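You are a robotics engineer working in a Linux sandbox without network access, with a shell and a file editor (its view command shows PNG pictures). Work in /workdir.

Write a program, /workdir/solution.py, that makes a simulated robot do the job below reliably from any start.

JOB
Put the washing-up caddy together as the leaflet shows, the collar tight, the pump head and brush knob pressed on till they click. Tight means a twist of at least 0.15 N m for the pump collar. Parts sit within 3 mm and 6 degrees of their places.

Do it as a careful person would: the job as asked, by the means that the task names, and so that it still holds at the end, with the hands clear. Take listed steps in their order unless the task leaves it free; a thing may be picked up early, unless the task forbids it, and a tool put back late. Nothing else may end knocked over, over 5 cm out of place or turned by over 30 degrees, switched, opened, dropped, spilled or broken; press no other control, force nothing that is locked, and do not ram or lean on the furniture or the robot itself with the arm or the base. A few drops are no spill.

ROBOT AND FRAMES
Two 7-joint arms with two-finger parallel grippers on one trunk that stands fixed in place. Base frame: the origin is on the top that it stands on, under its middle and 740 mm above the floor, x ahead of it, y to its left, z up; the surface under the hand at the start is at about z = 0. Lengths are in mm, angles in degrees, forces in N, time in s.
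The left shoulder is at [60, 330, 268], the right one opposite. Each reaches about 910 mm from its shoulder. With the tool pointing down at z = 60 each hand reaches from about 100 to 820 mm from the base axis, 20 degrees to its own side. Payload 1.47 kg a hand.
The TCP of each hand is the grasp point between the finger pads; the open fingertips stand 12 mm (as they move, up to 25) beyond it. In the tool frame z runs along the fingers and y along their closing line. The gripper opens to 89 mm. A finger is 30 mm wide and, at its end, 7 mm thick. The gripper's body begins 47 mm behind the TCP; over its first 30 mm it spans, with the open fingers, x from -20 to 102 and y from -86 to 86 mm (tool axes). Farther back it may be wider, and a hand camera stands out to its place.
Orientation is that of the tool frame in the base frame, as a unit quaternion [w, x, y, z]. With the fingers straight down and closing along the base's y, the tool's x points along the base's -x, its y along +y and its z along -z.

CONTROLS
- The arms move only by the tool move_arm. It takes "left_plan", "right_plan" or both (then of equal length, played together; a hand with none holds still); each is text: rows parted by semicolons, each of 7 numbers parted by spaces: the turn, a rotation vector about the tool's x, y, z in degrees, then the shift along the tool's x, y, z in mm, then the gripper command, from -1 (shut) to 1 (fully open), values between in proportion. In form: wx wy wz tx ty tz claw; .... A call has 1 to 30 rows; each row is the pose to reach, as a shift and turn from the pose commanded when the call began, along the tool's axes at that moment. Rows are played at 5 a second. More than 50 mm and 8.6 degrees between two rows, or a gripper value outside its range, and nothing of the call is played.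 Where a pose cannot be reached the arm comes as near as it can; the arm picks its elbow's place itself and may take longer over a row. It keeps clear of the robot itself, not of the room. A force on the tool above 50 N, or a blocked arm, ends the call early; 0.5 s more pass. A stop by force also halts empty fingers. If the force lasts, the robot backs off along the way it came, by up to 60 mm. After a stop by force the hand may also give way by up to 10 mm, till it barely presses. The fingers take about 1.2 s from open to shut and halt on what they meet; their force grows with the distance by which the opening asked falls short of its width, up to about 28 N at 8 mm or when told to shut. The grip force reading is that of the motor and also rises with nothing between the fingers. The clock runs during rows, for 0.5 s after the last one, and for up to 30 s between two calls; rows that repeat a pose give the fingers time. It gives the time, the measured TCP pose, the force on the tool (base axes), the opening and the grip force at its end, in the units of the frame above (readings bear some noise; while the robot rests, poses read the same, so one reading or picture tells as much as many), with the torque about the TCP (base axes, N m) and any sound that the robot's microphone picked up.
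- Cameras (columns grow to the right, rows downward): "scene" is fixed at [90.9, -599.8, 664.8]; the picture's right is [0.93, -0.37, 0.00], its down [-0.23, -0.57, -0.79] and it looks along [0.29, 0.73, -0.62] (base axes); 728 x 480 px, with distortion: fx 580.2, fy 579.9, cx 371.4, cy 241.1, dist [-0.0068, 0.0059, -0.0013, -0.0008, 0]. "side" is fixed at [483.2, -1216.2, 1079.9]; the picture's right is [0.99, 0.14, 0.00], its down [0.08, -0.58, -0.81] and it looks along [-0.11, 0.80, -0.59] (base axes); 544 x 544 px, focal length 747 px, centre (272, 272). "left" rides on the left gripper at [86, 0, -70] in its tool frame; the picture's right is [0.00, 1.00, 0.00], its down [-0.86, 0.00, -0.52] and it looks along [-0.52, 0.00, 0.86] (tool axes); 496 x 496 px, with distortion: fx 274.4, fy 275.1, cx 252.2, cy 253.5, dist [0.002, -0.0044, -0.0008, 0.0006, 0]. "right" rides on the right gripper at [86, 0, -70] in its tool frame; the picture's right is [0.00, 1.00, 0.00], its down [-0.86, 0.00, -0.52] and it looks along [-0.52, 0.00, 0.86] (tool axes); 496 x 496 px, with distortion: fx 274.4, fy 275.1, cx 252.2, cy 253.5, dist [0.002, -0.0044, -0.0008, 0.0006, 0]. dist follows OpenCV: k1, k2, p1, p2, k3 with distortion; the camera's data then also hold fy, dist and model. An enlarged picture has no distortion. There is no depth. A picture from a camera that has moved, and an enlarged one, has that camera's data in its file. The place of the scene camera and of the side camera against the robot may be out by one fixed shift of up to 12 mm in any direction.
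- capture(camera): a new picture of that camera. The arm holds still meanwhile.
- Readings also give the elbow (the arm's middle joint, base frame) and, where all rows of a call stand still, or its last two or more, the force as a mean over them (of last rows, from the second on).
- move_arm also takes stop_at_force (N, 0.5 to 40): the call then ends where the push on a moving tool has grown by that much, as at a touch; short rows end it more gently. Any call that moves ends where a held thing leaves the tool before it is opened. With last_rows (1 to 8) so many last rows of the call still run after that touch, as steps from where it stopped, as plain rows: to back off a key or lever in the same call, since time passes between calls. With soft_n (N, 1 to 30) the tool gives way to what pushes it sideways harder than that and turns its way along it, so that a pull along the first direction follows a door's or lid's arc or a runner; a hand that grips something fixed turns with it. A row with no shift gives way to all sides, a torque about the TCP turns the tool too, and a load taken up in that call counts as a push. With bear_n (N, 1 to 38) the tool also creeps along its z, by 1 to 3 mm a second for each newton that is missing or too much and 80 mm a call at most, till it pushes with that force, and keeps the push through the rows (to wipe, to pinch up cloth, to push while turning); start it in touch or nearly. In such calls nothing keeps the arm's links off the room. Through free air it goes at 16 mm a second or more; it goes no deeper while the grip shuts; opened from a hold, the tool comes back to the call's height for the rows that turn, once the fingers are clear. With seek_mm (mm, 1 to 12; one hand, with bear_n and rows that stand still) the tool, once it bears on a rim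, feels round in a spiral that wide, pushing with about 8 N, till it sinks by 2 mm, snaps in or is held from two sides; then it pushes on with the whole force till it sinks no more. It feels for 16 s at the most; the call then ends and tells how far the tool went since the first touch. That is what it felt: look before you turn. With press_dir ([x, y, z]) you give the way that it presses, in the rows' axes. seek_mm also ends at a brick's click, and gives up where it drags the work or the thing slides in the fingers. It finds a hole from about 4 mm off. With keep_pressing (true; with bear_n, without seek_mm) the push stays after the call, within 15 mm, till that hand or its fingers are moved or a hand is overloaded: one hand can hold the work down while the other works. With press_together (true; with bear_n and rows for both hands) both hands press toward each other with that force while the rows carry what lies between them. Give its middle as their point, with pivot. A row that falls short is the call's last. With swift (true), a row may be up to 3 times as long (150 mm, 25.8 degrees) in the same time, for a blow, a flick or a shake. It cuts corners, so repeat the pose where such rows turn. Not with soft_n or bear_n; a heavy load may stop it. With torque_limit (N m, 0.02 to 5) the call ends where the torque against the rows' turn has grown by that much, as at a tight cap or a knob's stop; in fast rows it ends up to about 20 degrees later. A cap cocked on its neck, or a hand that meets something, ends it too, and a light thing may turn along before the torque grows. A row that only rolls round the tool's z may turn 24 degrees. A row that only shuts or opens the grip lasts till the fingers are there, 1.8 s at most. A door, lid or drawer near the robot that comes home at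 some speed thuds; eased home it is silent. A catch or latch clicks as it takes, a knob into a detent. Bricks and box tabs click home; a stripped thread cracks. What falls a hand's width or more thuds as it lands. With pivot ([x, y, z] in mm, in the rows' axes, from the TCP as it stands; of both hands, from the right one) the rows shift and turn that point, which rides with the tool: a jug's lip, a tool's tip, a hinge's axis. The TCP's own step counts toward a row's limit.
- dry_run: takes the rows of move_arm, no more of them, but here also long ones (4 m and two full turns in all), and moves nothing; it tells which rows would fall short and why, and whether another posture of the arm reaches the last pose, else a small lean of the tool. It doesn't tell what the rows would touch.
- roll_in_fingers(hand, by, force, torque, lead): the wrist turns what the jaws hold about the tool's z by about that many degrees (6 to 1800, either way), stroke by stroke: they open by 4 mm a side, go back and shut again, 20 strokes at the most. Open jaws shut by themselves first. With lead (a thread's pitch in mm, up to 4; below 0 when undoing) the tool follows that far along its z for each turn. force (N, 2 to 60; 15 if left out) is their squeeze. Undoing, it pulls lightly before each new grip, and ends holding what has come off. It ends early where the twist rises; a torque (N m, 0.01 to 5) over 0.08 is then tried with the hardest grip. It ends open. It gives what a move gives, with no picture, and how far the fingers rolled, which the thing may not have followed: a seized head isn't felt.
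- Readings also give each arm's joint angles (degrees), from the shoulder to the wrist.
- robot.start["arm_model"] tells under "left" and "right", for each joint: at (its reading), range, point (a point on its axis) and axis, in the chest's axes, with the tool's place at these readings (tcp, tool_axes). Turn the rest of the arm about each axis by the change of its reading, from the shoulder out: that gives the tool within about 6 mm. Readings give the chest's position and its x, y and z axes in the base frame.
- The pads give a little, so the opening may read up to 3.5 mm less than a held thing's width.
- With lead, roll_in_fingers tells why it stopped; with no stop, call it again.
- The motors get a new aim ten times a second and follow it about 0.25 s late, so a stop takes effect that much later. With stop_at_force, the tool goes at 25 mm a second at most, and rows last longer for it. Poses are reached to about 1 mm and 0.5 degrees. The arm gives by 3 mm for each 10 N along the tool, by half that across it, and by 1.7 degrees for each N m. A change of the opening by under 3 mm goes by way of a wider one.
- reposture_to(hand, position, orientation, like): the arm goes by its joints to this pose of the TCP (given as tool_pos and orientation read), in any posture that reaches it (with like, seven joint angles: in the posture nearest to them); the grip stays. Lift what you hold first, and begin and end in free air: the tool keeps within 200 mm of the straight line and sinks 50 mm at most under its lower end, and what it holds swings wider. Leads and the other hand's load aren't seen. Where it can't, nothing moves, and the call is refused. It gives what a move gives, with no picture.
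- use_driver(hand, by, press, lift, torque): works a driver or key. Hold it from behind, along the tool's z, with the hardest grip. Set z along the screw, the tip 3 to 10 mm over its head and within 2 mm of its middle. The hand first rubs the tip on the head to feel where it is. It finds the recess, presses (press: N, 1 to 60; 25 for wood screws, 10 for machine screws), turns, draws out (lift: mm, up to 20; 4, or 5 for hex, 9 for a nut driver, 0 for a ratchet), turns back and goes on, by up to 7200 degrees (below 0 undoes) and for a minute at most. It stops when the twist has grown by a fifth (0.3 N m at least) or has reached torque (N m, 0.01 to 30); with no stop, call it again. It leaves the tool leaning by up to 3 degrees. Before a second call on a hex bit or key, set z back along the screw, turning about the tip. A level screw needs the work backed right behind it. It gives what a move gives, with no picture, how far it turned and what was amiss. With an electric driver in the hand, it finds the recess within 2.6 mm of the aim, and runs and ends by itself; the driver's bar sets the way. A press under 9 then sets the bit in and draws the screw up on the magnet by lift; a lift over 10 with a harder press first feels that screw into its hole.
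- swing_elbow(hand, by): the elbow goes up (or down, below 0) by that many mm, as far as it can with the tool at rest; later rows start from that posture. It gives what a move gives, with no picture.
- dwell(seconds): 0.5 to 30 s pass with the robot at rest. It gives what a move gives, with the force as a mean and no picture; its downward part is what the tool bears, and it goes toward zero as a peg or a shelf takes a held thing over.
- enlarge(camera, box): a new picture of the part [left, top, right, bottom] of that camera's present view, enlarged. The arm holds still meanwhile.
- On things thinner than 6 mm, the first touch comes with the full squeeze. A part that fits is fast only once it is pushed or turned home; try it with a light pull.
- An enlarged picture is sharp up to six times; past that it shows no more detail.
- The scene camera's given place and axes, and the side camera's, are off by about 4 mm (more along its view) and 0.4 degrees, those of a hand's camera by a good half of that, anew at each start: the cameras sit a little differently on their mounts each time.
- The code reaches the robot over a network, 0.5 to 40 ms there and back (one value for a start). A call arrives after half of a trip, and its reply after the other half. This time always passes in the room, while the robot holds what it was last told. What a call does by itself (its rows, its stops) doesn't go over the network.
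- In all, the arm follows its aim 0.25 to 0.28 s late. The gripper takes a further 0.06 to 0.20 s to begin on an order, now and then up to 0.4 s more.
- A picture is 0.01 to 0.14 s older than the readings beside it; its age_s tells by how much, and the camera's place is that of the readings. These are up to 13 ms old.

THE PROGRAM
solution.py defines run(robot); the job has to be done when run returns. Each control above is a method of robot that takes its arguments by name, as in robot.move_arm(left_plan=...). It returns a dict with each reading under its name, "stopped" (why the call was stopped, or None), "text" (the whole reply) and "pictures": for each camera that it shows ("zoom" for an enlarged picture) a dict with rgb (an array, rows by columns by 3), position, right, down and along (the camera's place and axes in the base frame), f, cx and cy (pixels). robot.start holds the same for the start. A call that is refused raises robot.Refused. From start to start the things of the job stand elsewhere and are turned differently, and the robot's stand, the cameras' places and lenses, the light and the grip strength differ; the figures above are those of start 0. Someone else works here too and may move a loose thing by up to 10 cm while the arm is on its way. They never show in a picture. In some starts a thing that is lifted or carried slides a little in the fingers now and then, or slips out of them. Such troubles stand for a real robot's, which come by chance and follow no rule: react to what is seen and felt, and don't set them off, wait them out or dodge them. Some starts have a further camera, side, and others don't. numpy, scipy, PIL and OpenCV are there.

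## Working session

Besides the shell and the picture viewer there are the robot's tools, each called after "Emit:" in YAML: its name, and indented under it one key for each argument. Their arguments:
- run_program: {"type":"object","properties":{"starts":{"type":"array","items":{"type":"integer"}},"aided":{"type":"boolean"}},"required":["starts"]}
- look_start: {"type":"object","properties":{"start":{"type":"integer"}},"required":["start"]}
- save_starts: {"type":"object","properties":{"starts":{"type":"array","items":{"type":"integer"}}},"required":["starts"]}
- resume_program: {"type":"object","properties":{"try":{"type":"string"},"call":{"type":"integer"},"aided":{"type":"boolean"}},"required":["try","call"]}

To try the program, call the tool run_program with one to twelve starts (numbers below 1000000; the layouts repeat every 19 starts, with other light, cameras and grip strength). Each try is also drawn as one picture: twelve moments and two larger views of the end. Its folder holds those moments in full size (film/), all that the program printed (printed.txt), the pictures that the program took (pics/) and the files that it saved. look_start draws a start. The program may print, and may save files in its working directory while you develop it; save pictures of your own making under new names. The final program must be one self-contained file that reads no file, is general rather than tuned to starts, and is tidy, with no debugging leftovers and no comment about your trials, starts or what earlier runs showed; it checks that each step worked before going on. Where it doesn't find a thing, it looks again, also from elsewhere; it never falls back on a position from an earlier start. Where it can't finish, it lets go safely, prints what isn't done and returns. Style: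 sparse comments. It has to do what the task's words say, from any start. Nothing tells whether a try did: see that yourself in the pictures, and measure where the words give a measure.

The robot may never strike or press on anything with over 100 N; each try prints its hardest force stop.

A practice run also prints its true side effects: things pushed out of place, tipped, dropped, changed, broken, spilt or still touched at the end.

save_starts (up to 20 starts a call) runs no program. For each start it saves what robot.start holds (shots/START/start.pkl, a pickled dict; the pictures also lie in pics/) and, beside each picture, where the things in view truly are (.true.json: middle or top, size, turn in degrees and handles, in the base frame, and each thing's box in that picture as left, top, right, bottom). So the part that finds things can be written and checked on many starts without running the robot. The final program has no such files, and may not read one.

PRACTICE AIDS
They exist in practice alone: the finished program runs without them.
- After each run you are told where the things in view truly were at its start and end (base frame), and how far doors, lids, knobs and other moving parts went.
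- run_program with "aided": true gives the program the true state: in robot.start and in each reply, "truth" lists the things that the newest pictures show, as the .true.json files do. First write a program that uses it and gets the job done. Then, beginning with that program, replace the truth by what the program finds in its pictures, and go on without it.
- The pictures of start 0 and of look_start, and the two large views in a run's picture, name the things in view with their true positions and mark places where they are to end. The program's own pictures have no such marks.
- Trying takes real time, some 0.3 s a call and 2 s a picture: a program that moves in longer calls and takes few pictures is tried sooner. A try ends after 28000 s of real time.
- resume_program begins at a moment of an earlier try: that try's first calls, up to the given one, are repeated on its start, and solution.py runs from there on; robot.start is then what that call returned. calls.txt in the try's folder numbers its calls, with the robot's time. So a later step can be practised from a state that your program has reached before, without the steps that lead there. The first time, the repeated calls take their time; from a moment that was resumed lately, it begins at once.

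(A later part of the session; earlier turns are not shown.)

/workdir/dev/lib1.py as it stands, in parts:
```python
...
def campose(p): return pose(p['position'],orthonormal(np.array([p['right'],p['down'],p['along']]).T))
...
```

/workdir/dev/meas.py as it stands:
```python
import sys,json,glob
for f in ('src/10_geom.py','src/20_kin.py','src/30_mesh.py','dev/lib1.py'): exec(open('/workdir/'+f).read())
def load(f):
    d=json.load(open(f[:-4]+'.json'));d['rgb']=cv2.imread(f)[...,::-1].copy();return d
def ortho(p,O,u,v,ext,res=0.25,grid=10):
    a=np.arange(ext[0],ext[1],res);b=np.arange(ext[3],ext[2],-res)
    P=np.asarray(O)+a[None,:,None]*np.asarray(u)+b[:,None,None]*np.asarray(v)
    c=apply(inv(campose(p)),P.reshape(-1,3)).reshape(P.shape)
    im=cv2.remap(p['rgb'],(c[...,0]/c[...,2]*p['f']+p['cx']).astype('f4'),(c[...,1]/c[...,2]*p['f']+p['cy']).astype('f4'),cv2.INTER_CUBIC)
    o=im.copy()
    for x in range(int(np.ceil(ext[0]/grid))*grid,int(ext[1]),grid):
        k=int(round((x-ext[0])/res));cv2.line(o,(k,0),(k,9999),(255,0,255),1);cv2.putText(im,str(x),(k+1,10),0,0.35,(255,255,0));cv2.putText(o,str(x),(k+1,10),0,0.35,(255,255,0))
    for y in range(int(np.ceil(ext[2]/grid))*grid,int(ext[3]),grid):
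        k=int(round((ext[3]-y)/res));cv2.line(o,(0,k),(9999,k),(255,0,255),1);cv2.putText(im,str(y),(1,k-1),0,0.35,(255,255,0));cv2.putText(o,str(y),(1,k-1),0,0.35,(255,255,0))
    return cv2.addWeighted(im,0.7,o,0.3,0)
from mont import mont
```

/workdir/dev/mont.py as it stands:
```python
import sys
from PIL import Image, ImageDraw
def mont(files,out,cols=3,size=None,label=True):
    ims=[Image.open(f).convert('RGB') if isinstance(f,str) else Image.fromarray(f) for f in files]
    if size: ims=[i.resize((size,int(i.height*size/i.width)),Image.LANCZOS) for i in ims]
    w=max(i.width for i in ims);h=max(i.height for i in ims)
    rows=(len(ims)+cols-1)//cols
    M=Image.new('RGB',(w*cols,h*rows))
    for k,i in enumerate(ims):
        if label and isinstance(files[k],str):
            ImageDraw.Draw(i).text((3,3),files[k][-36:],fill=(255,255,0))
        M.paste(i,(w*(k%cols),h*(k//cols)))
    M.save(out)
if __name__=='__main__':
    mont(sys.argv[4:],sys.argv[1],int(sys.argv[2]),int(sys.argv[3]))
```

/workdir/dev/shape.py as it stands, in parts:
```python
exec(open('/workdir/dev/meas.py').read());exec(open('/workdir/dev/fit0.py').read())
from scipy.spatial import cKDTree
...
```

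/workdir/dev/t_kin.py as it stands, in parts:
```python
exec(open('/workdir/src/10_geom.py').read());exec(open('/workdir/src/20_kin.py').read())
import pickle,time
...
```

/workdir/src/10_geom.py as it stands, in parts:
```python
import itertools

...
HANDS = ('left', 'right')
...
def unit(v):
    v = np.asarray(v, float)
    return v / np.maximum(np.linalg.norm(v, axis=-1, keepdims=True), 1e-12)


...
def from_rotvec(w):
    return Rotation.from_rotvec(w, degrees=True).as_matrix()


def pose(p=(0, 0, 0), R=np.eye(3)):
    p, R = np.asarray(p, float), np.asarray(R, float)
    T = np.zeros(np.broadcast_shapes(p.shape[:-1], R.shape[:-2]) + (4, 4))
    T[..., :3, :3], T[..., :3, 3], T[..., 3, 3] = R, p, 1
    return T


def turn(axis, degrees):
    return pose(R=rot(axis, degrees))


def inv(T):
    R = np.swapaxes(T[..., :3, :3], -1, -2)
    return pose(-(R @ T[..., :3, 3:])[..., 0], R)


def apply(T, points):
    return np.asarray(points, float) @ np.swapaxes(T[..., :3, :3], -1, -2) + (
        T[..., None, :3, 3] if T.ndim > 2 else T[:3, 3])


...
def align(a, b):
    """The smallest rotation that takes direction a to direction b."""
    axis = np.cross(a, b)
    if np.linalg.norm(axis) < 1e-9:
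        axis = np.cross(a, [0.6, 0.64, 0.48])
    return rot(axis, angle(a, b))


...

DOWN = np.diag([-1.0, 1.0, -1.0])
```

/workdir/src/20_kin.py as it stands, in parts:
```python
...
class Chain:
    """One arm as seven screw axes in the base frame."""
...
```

View /workdir/v/a.png

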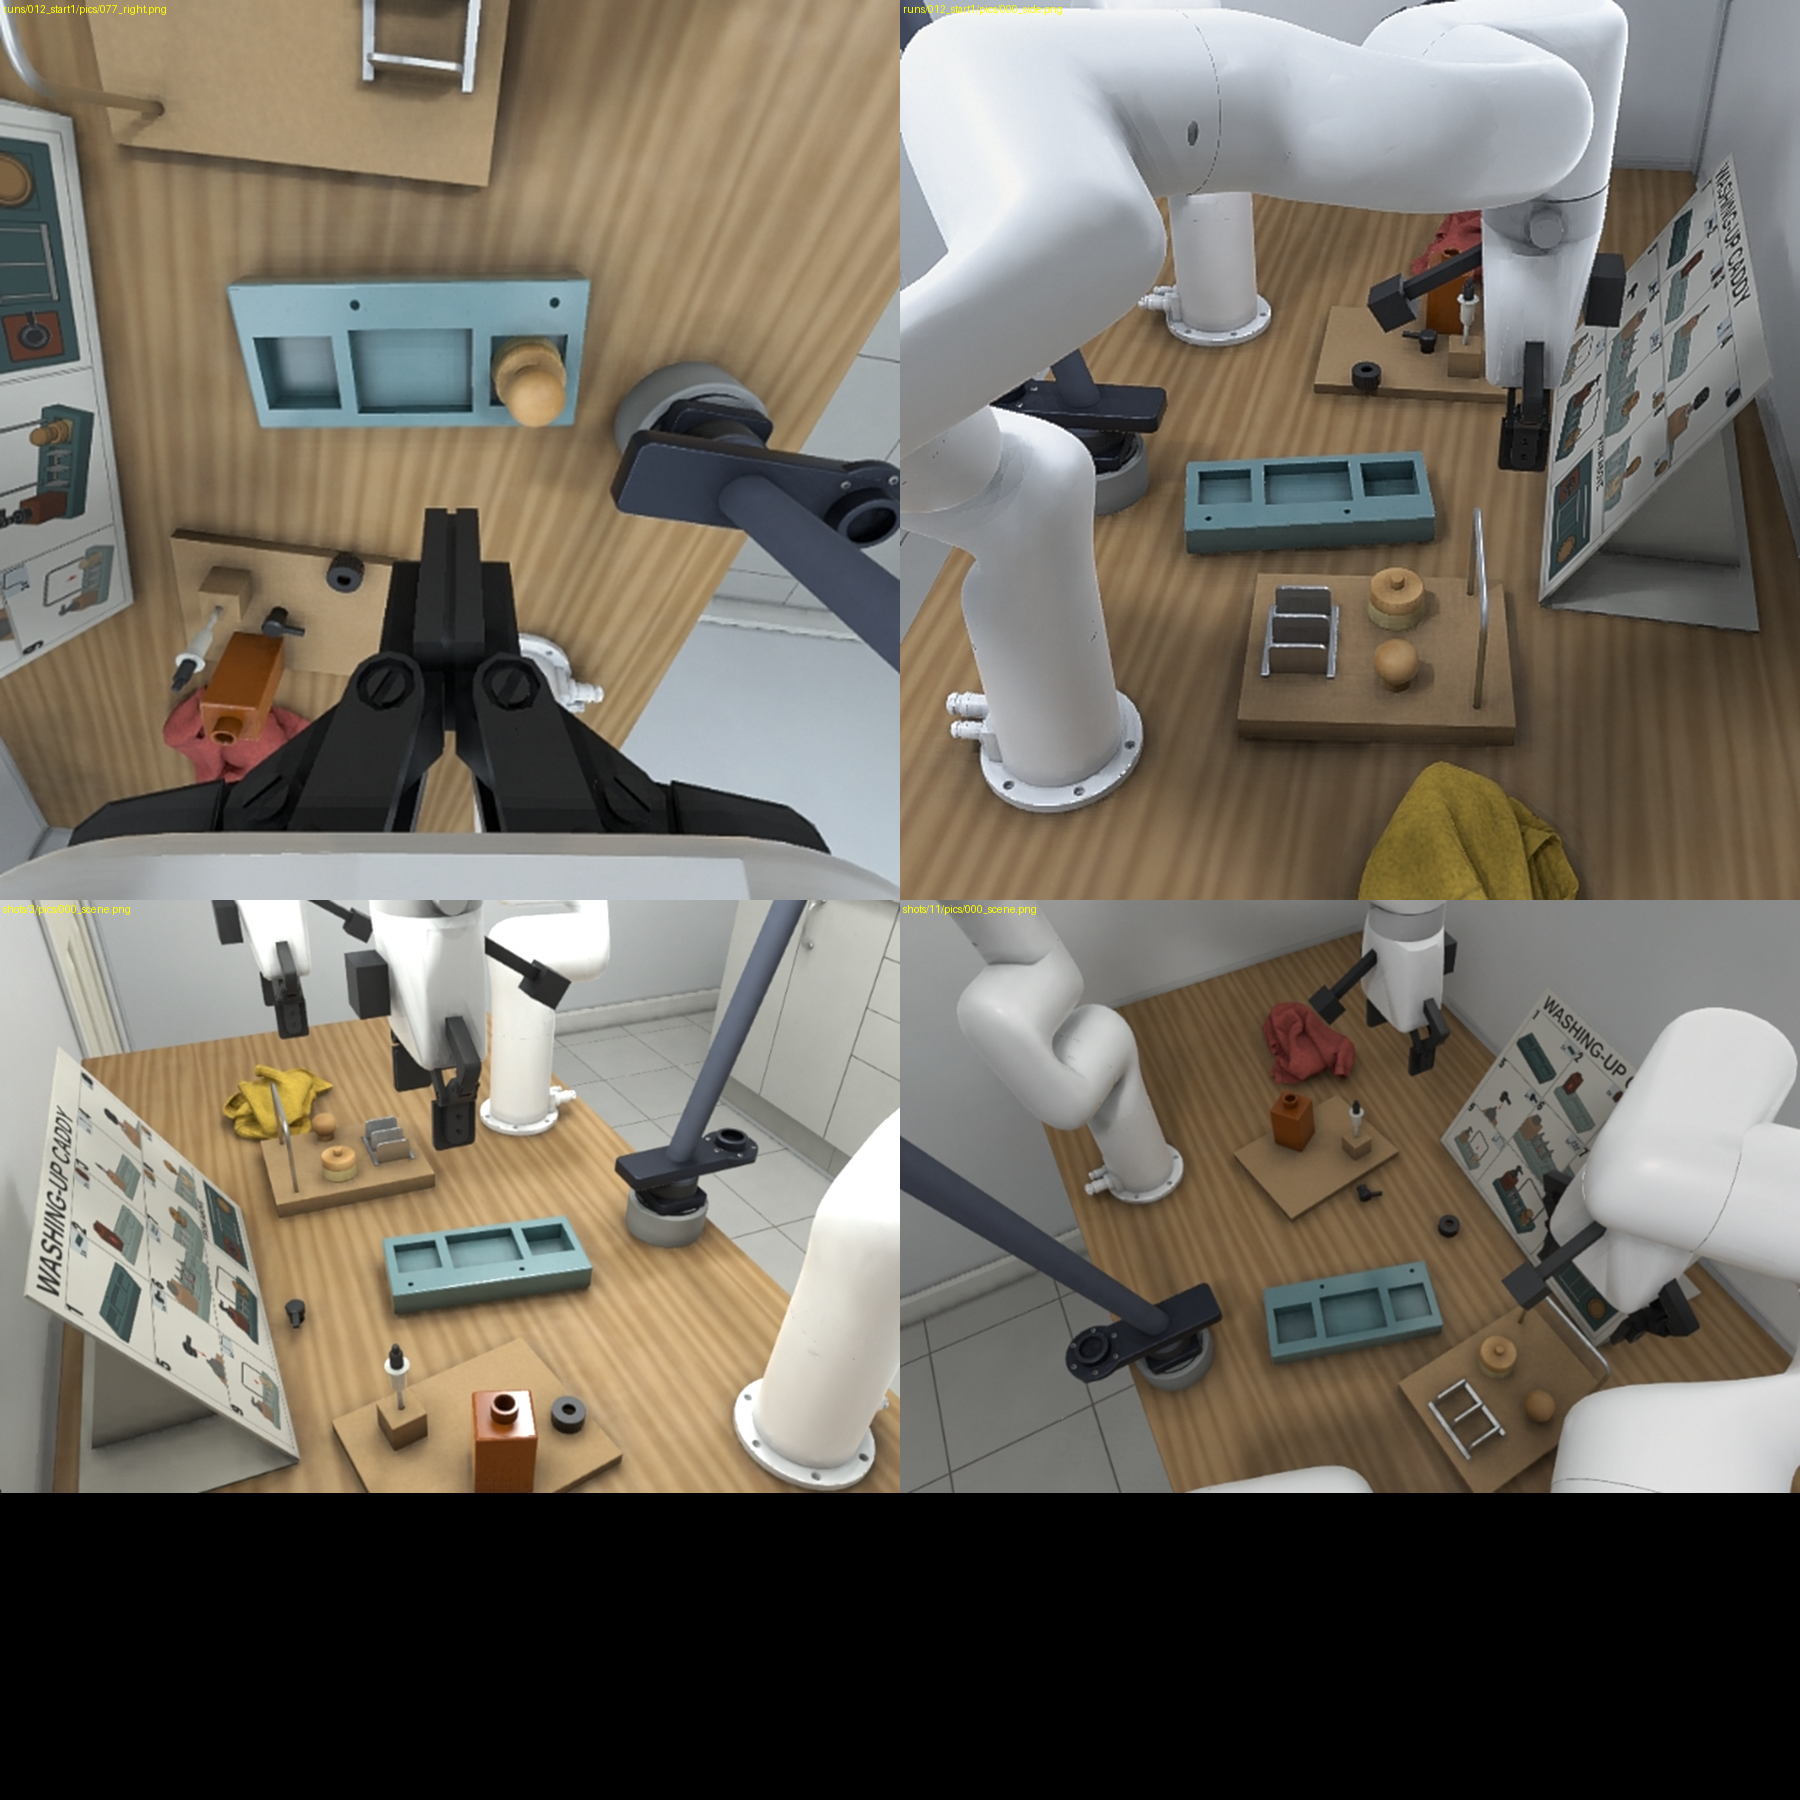

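```bash
cd /workdir; cat > src/25_solid.py <<'E'


# ---------------------------------------------------------------- collision shapes

class Solids:
    """Convex pieces, each a box swept by a disc in its xy plane and by a ball."""

    def __init__(self, frames=(), sizes=()):
        self.sizes = np.reshape(sizes, (-1, 5)).astype(float)
        self.frames = np.asarray(frames, float) if len(self.sizes) else np.zeros((0, 4, 4))
        self.half = self.sizes[:, :3] + self.sizes[:, 3:4] * [1, 1, 0] + self.sizes[:, 4:]

    def __add__(self, other):
        lead = np.broadcast_shapes(self.frames.shape[:-3], other.frames.shape[:-3])
        frames = [np.broadcast_to(s.frames, lead + s.frames.shape[-3:]) for s in (self, other)]
        return Solids(np.concatenate(frames, -3), np.vstack([self.sizes, other.sizes]))

    def at(self, T):
        return Solids(T[..., None, :, :] @ self.frames, self.sizes)

    def grown(self, by):
        return Solids(self.frames, self.sizes + [0, 0, 0, 0, by])

    def clearance(self, other, limit=40.0):
        """A lower bound of the distance to the other solids, for each placing of these."""
        lead = self.frames.shape[:-3]
        if not len(self.sizes) or not len(other.sizes):
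            return np.full(lead, limit)
        mine = self.frames.reshape(-1, len(self.sizes), 4, 4)
        local = np.moveaxis(apply(inv(other.frames), mine[..., :3, 3].reshape(-1, 3)), 0, 1)
        far = np.linalg.norm(np.maximum(np.abs(local) - other.half, 0), axis=2).reshape(len(mine), -1, len(other.sizes))
        k, i, j = np.nonzero(far < np.linalg.norm(self.half, axis=1)[:, None] + limit)
        result = np.full(len(mine), limit)
        np.minimum.at(result, k, separation(inv(other.frames)[j] @ mine[k, i], self.sizes[i], other.sizes[j]))
        return result.reshape(lead)

    def hides(self, eye, points):
        """Which of the points are out of sight from eye."""
        back = inv(self.frames)
        start = apply(back, [eye])
        run = apply(back, points) - start + 1e-9
        a, b = (-self.half[:, None] - start) / run, (self.half[:, None] - start) / run
        enter, leave = np.maximum(np.minimum(a, b).max(2), 0), np.minimum(np.maximum(a, b).min(2), 1)
        i, j = np.nonzero(enter < leave)
        share = enter[i, j, None] + (leave - enter)[i, j, None] * np.linspace(0, 1, 7)
        out = np.maximum(np.abs(start[i] + share[..., None] * run[i, j, None]) - self.sizes[i, None, :3], 0)
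        across = np.maximum(np.hypot(out[..., 0], out[..., 1]) - self.sizes[i, 3:4], 0)
        hidden = np.zeros(len(points), bool)
        hidden[j[(np.hypot(across, out[..., 2]) <= self.sizes[i, 4:] + 1e-6).any(1)]] = True
        return hidden


def separation(T, a, b):
    """The widest gap along a few axes between pieces a, placed at T, and pieces b at the origin."""
    R, p = T[:, :3, :3], T[:, :3, 3]
    own = np.swapaxes(R, 1, 2)
    near = p
    for _ in range(3):
        far = np.clip(near, -b[:, :3], b[:, :3])
        near = p + np.einsum('nij,nj->ni', R, np.clip(np.einsum('nij,nj->ni', own, far - p), -a[:, :3], a[:, :3]))
    link = near - far
    round_a = link - own[:, 2] * np.sum(link * own[:, 2], 1, keepdims=True)
    axes = unit(np.concatenate([own, np.broadcast_to(np.eye(3), own.shape),
                                np.cross(own[:, :, None], np.eye(3)).reshape(-1, 9, 3),
                                np.stack([link, link * [1, 1, 0], round_a], 1)], 1) + 1e-9)
    width = 0
    for n, size in ((np.abs(axes @ R), a), (np.abs(axes), b)):
        width = width + (n @ size[:, :3, None])[..., 0] + np.hypot(n[..., 0], n[..., 1]) * size[:, 3:4] + size[:, 4:]
    return (np.abs(axes @ p[..., None])[..., 0] - width).max(1)


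def box(low, high, corner=0.0):
    half = np.abs(np.subtract(high, low)) / 2
    return Solids([pose(np.add(low, high) / 2)], [*(half - [corner, corner, 0]), corner, 0])


def drum(radius, low, high):
    return box([-radius, -radius, low], [radius, radius, high], radius)


def rod(a, b, radius):
    run = np.subtract(b, a)
    return Solids([pose(np.add(a, b) / 2, align(Z, run))], [0, 0, np.linalg.norm(run) / 2, 0, radius])


def joined(solids):
    return sum(solids, Solids())


def tip_reach(opening):
    """How far the fingertips stand beyond the TCP."""
    return np.sqrt(55 ** 2 - (opening / 2 - 9) ** 2) - 30


@functools.lru_cache(None)
def finger_solids(opening):
    y, tip = opening / 2, tip_reach(opening)
    one = box([-15, y, tip - 42], [15, y + 7, tip]) + box([-10, y + 1, tip - 45], [10, y + 13, tip - 6])
    return one + one.at(turn(Z, 180))


@functools.lru_cache(None)
def palm_solids(opening):
    y, tip = opening / 2, tip_reach(opening)
    links = (box([-16, y + 3, tip - 56], [16, y + 20, tip - 36]) + box([-12, 0, -75], [12, y + 33, tip - 50])
             + box([-10, 0, -100], [10, 54 + 0.74 * y, -40 - 0.35 * y]))
    return (links + links.at(turn(Z, 180)) + box([-21, -45, -100], [28, 45, -46], 8)
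            + box([-37, -51, -152], [38, 51, -90], 22) + box([-57, -18, -119], [-30, 18, -78])
            + box([-15, -15, -30], [15, 15, 0]).at(CAMERA) + rod([90, 0, -85], [37, 0, -120], 9)
            + box([-39, -54, -182], [39, 54, -150], 30))


def link_solids(chain):
    """Solids for the links after joints 2 to 6, as they stand at the chain's zero."""
    point, axis = chain.points, chain.axes
    upper, fore, down = unit(point[2] - point[1]), unit(point[5] - point[3]), chain.tool[:3, 2]
    fore = axis[4] * np.sign(axis[4] @ fore)
    return {1: rod(point[1] - 55 * axis[1], point[1] + 70 * axis[1], 62) + rod(point[1], point[2], 62),
            3: rod(point[3] - 55 * axis[3], point[3] + 55 * axis[3], 62) + rod(point[3], point[5] - 240 * fore, 62),
            4: rod(point[5] - 260 * fore, point[5] - 100 * fore, 50)
            + rod(point[5] - 45 * axis[5], point[5] + 45 * axis[5], 46)
            + rod(point[5] - 110 * fore, point[5], 56),
            5: rod(point[6] - 50 * down, point[6] - 110 * down, 44) + rod(point[5], point[6] - 95 * down, 44)}
E
python3 - <<'E'
s=open('/workdir/src/10_geom.py').read()
s=s.replace("import itertools","import functools\nimport itertools")
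s=s.replace("DOWN = np.diag([-1.0, 1.0, -1.0])","DOWN = np.diag([-1.0, 1.0, -1.0])\nCAMERA = pose([85.8, 0, -70.6], from_rotvec([-24.4, -24.4, 87.6]))")
open('/workdir/src/10_geom.py','w').write(s)
s=open('/workdir/dev/meas.py').read()
s=s.replace("'src/30_mesh.py'","'src/25_solid.py','src/30_mesh.py'")
s+='''
def hulls(im,p,S,col=(255,0,255),sc=1):
    n=unit(np.random.randn(400,3));C=campose(p) if isinstance(p,dict) else p.T
    f,c0=(p['f'],np.array([p['cx'],p['cy']])) if isinstance(p,dict) else (p.f,p.c)
    for T,z in zip(S.frames,S.sizes):
        n2=np.vstack([n,n*[1,1,.01],n*[1,.01,1],n*[.01,1,1]]);n2=unit(n2)
        P=np.sign(n2)*z[:3]+z[3]*unit(n2*[1,1,0])+z[4]*n2
        c=apply(inv(C)@T,P)
        if c[:,2].min()<5: continue
        u=((c[:,:2]/c[:,2:]*f+c0+.5)*sc-.5)
        cv2.polylines(im,[cv2.convexHull((u*16).astype(np.int32))],True,col,1,cv2.LINE_AA,4)
    return im
'''
open('/workdir/dev/meas.py','w').write(s)
E
cat > dev/t9.py <<'E'
exec(open('/workdir/dev/meas.py').read())
ims=[]
for n,cam in ((1,'side'),(3,'scene'),(11,'scene'),(4,'side'),(16,'scene'),(8,'side')):
    d=pickle.load(open(f'/workdir/shots/{n}/start.pkl','rb'));p=d['pictures'][cam]
    im=cv2.resize(p['rgb'],None,fx=1.3,fy=1.3)
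    for h in HANDS:
        c=Chain(d['arm_model'][h],pose(d['chest position'],np.array(d['chest axes']).T))
        hulls(im,p,joined(link_solids(c).values()),sc=1.3)
        hulls(im,p,(finger_solids(89)+palm_solids(89)).at(c.tool),(0,255,0),1.3)
        hulls(im,p,(drum(64,0,12)+drum(50,0,268)).at(pose([*c.shoulder[:2],0])),(0,0,255),1.3)
    hulls(im,p,drum(50,0,45)+drum(20,0,700)+box([-90,-28,0],[70,28,105]).at(turn(Z,d['head pan, tilt'][0])),(0,255,255),1.3);print(d['head pan, tilt'])
    ims.append(im)
mont(ims,'/workdir/v/a.png',2)
E
python3 dev/t9.py 2>&1 | tail; python3 - <<'E'
import pickle
for r in ('006_start2','007_start2'):
    log=pickle.load(open(f'/workdir/runs/{r}/log.pkl','rb'))
    log=log[0] if isinstance(log,tuple) else log
    print([(i,l['tag'],l['hand']) for i,l in enumerate(log)],log[0].keys())
E
```

```text
Traceback (most recent call last):
  File "/workdir/dev/t9.py", line 11, in <module>
    hulls(im,p,drum(50,0,45)+drum(20,0,700)+box([-90,-28,0],[70,28,105]).at(turn(Z,d['head pan, tilt'][0])),(0,255,255),1.3);print(d['head pan, tilt'])
                                                                                   ~^^^^^^^^^^^^^^^^^^
KeyError: 'head pan, tilt'
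[(0, 'fing', 'left'), (1, 'base', 'left'), (2, 'base', 'left'), (3, 'base', 'left'), (4, 'base', 'left'), (5, 'base', 'left'), (6, 'base', 'left'), (7, 'base', 'left'), (8, 'fing', 'right'), (9, 'base', 'right'), (10, 'base', 'right'), (11, 'base', 'right'), (12, 'base', 'right'), (13, 'base', 'right'), (14, 'base', 'right'), (15, 'base', 'right'), (16, 'grip', 'right'), (17, 'grip', 'right'), (18, 'own', 'left'), (19, 'grip', 'right'), (20, 'grip', 'right'), (21, 'own', 'left'), (22, 'grip', 'right'), (23, 'grip', 'right'), (24, 'own', 'left'), (25, 'grip', 'right'), (26, 'grip', 'right'), (27, 'own', 'left'), (28, 'grip', 'right'), (29, 'grip', 'right'), (30, 'grip', 'right'), (31, 'grip', 'right'), (32, 'grip', 'right'), (33, 'grip', 'right'), (34, 'grip', 'right'), (35, 'grip', 'right')] dict_keys(['tag', 'hand', 'pic', 'T', 'w', 'q'])
[(0, 'small', 'left'), (1, 'small', 'left'), (2, 'small', 'left'), (3, 'small', 'left'), (4, 'small', 'left'), (5, 'small', 'left'), (6, 'small', 'left'), (7, 'small', 'left'), (8, 'small', 'left'), (9, 'small', 'left'), (10, 'small', 'left'), (11, 'small', 'left'), (12, 'small', 'left'), (13, 'small', 'left'), (14, 'small', 'left'), (15, 'small', 'left'), (16, 'big', 'left'), (17, 'big', 'left'), (18, 'big', 'left'), (19, 'big', 'left'), (20, 'big', 'left'), (21, 'big', 'left'), (22, 'big', 'left'), (23, 'big', 'left'), (24, 'big', 'left'), (25, 'big', 'left'), (26, 'big', 'left'), (27, 'big', 'left'), (28, 'big', 'left'), (29, 'big', 'left'), (30, 'big', 'left'), (31, 'big', 'left'), (32, 'big', 'left'), (33, 'big', 'left'), (34, 'big', 'left'), (35, 'big', 'left'), (36, 'big', 'left'), (37, 'big', 'left'), (38, 'big', 'left'), (39, 'big', 'left')] dict_keys(['tag', 'hand', 'pic', 'T', 'w', 'q', 'cmd'])
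```

View /workdir/v/a.png

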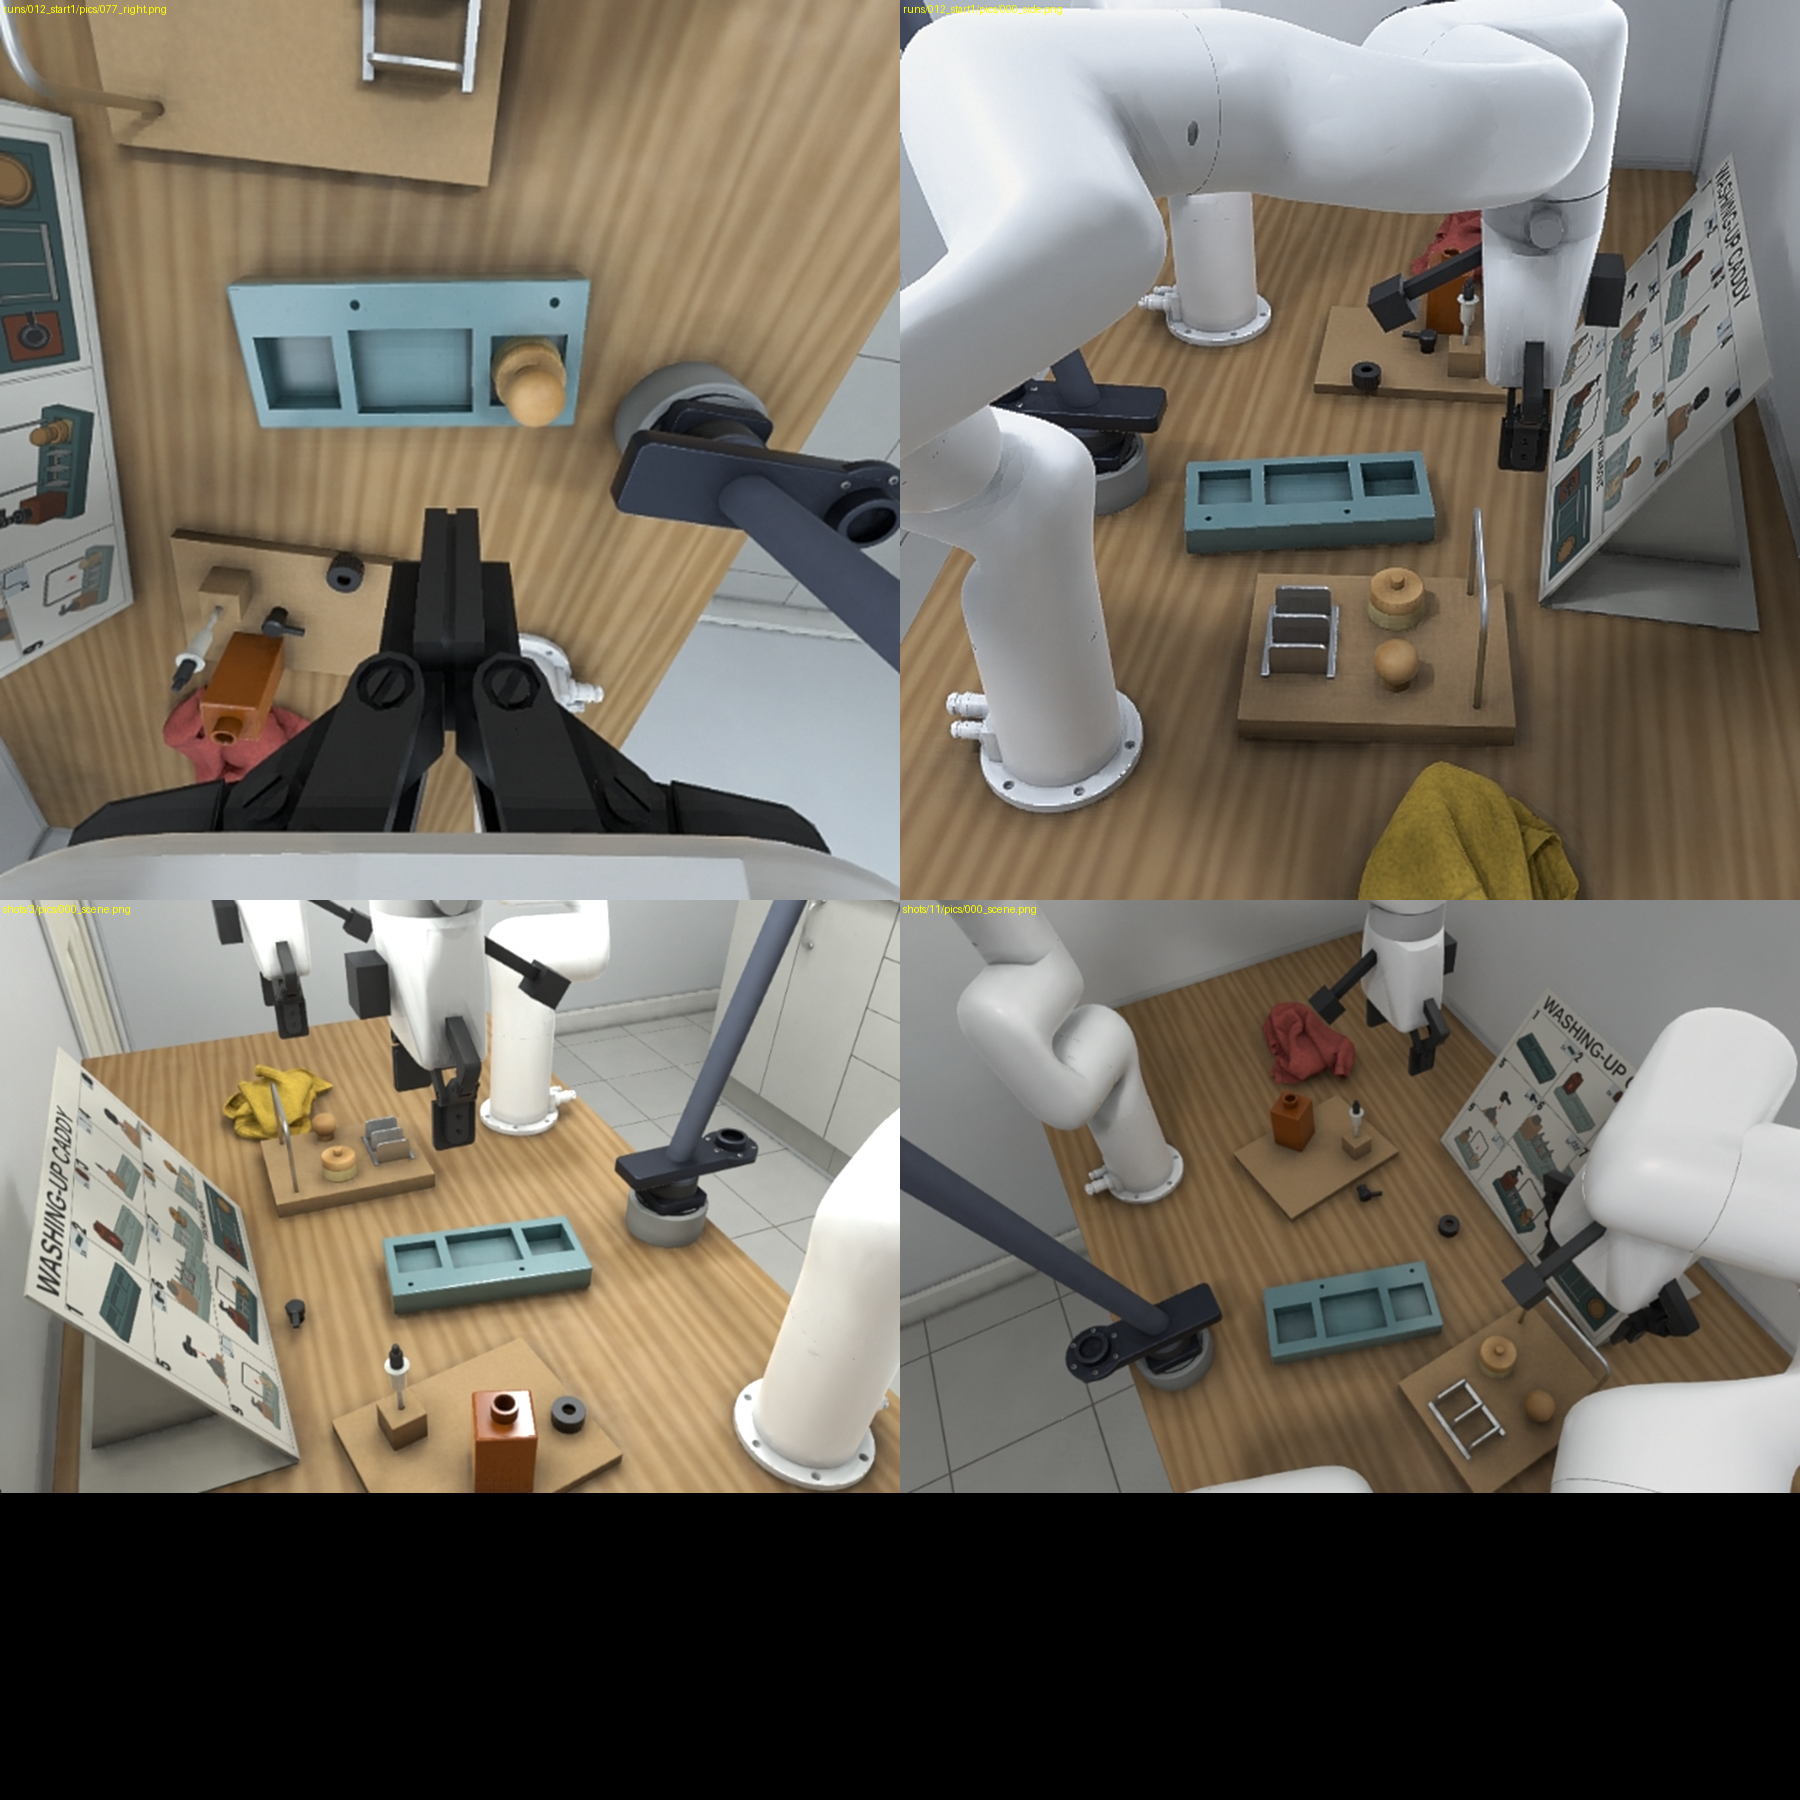

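```bash
cd /workdir; sed -i "s/.at(turn(Z,d\['head pan, tilt'\]\[0\]))//; s/;print(d\['head pan, tilt'\])//" dev/t9.py; cat >> dev/t9.py <<'E'
log=pickle.load(open('/workdir/runs/006_start2/log.pkl','rb'));log=log[0] if isinstance(log,tuple) else log
ims=[]
for i in (16,17,19,22,25,26,28,30,32,34,18,24):
    l=log[i];im=l['pic']['rgb'].copy();w=round(l['w']['left'])
    S=finger_solids(w)+palm_solids(w)
    hulls(im,l['pic'],S.at(l['T']['left']),(0,255,0));ims.append(im)
mont(ims,'/workdir/v/b.png',4)
E
python3 dev/t9.py 2>&1 | tail
```

```text
(no output)
```

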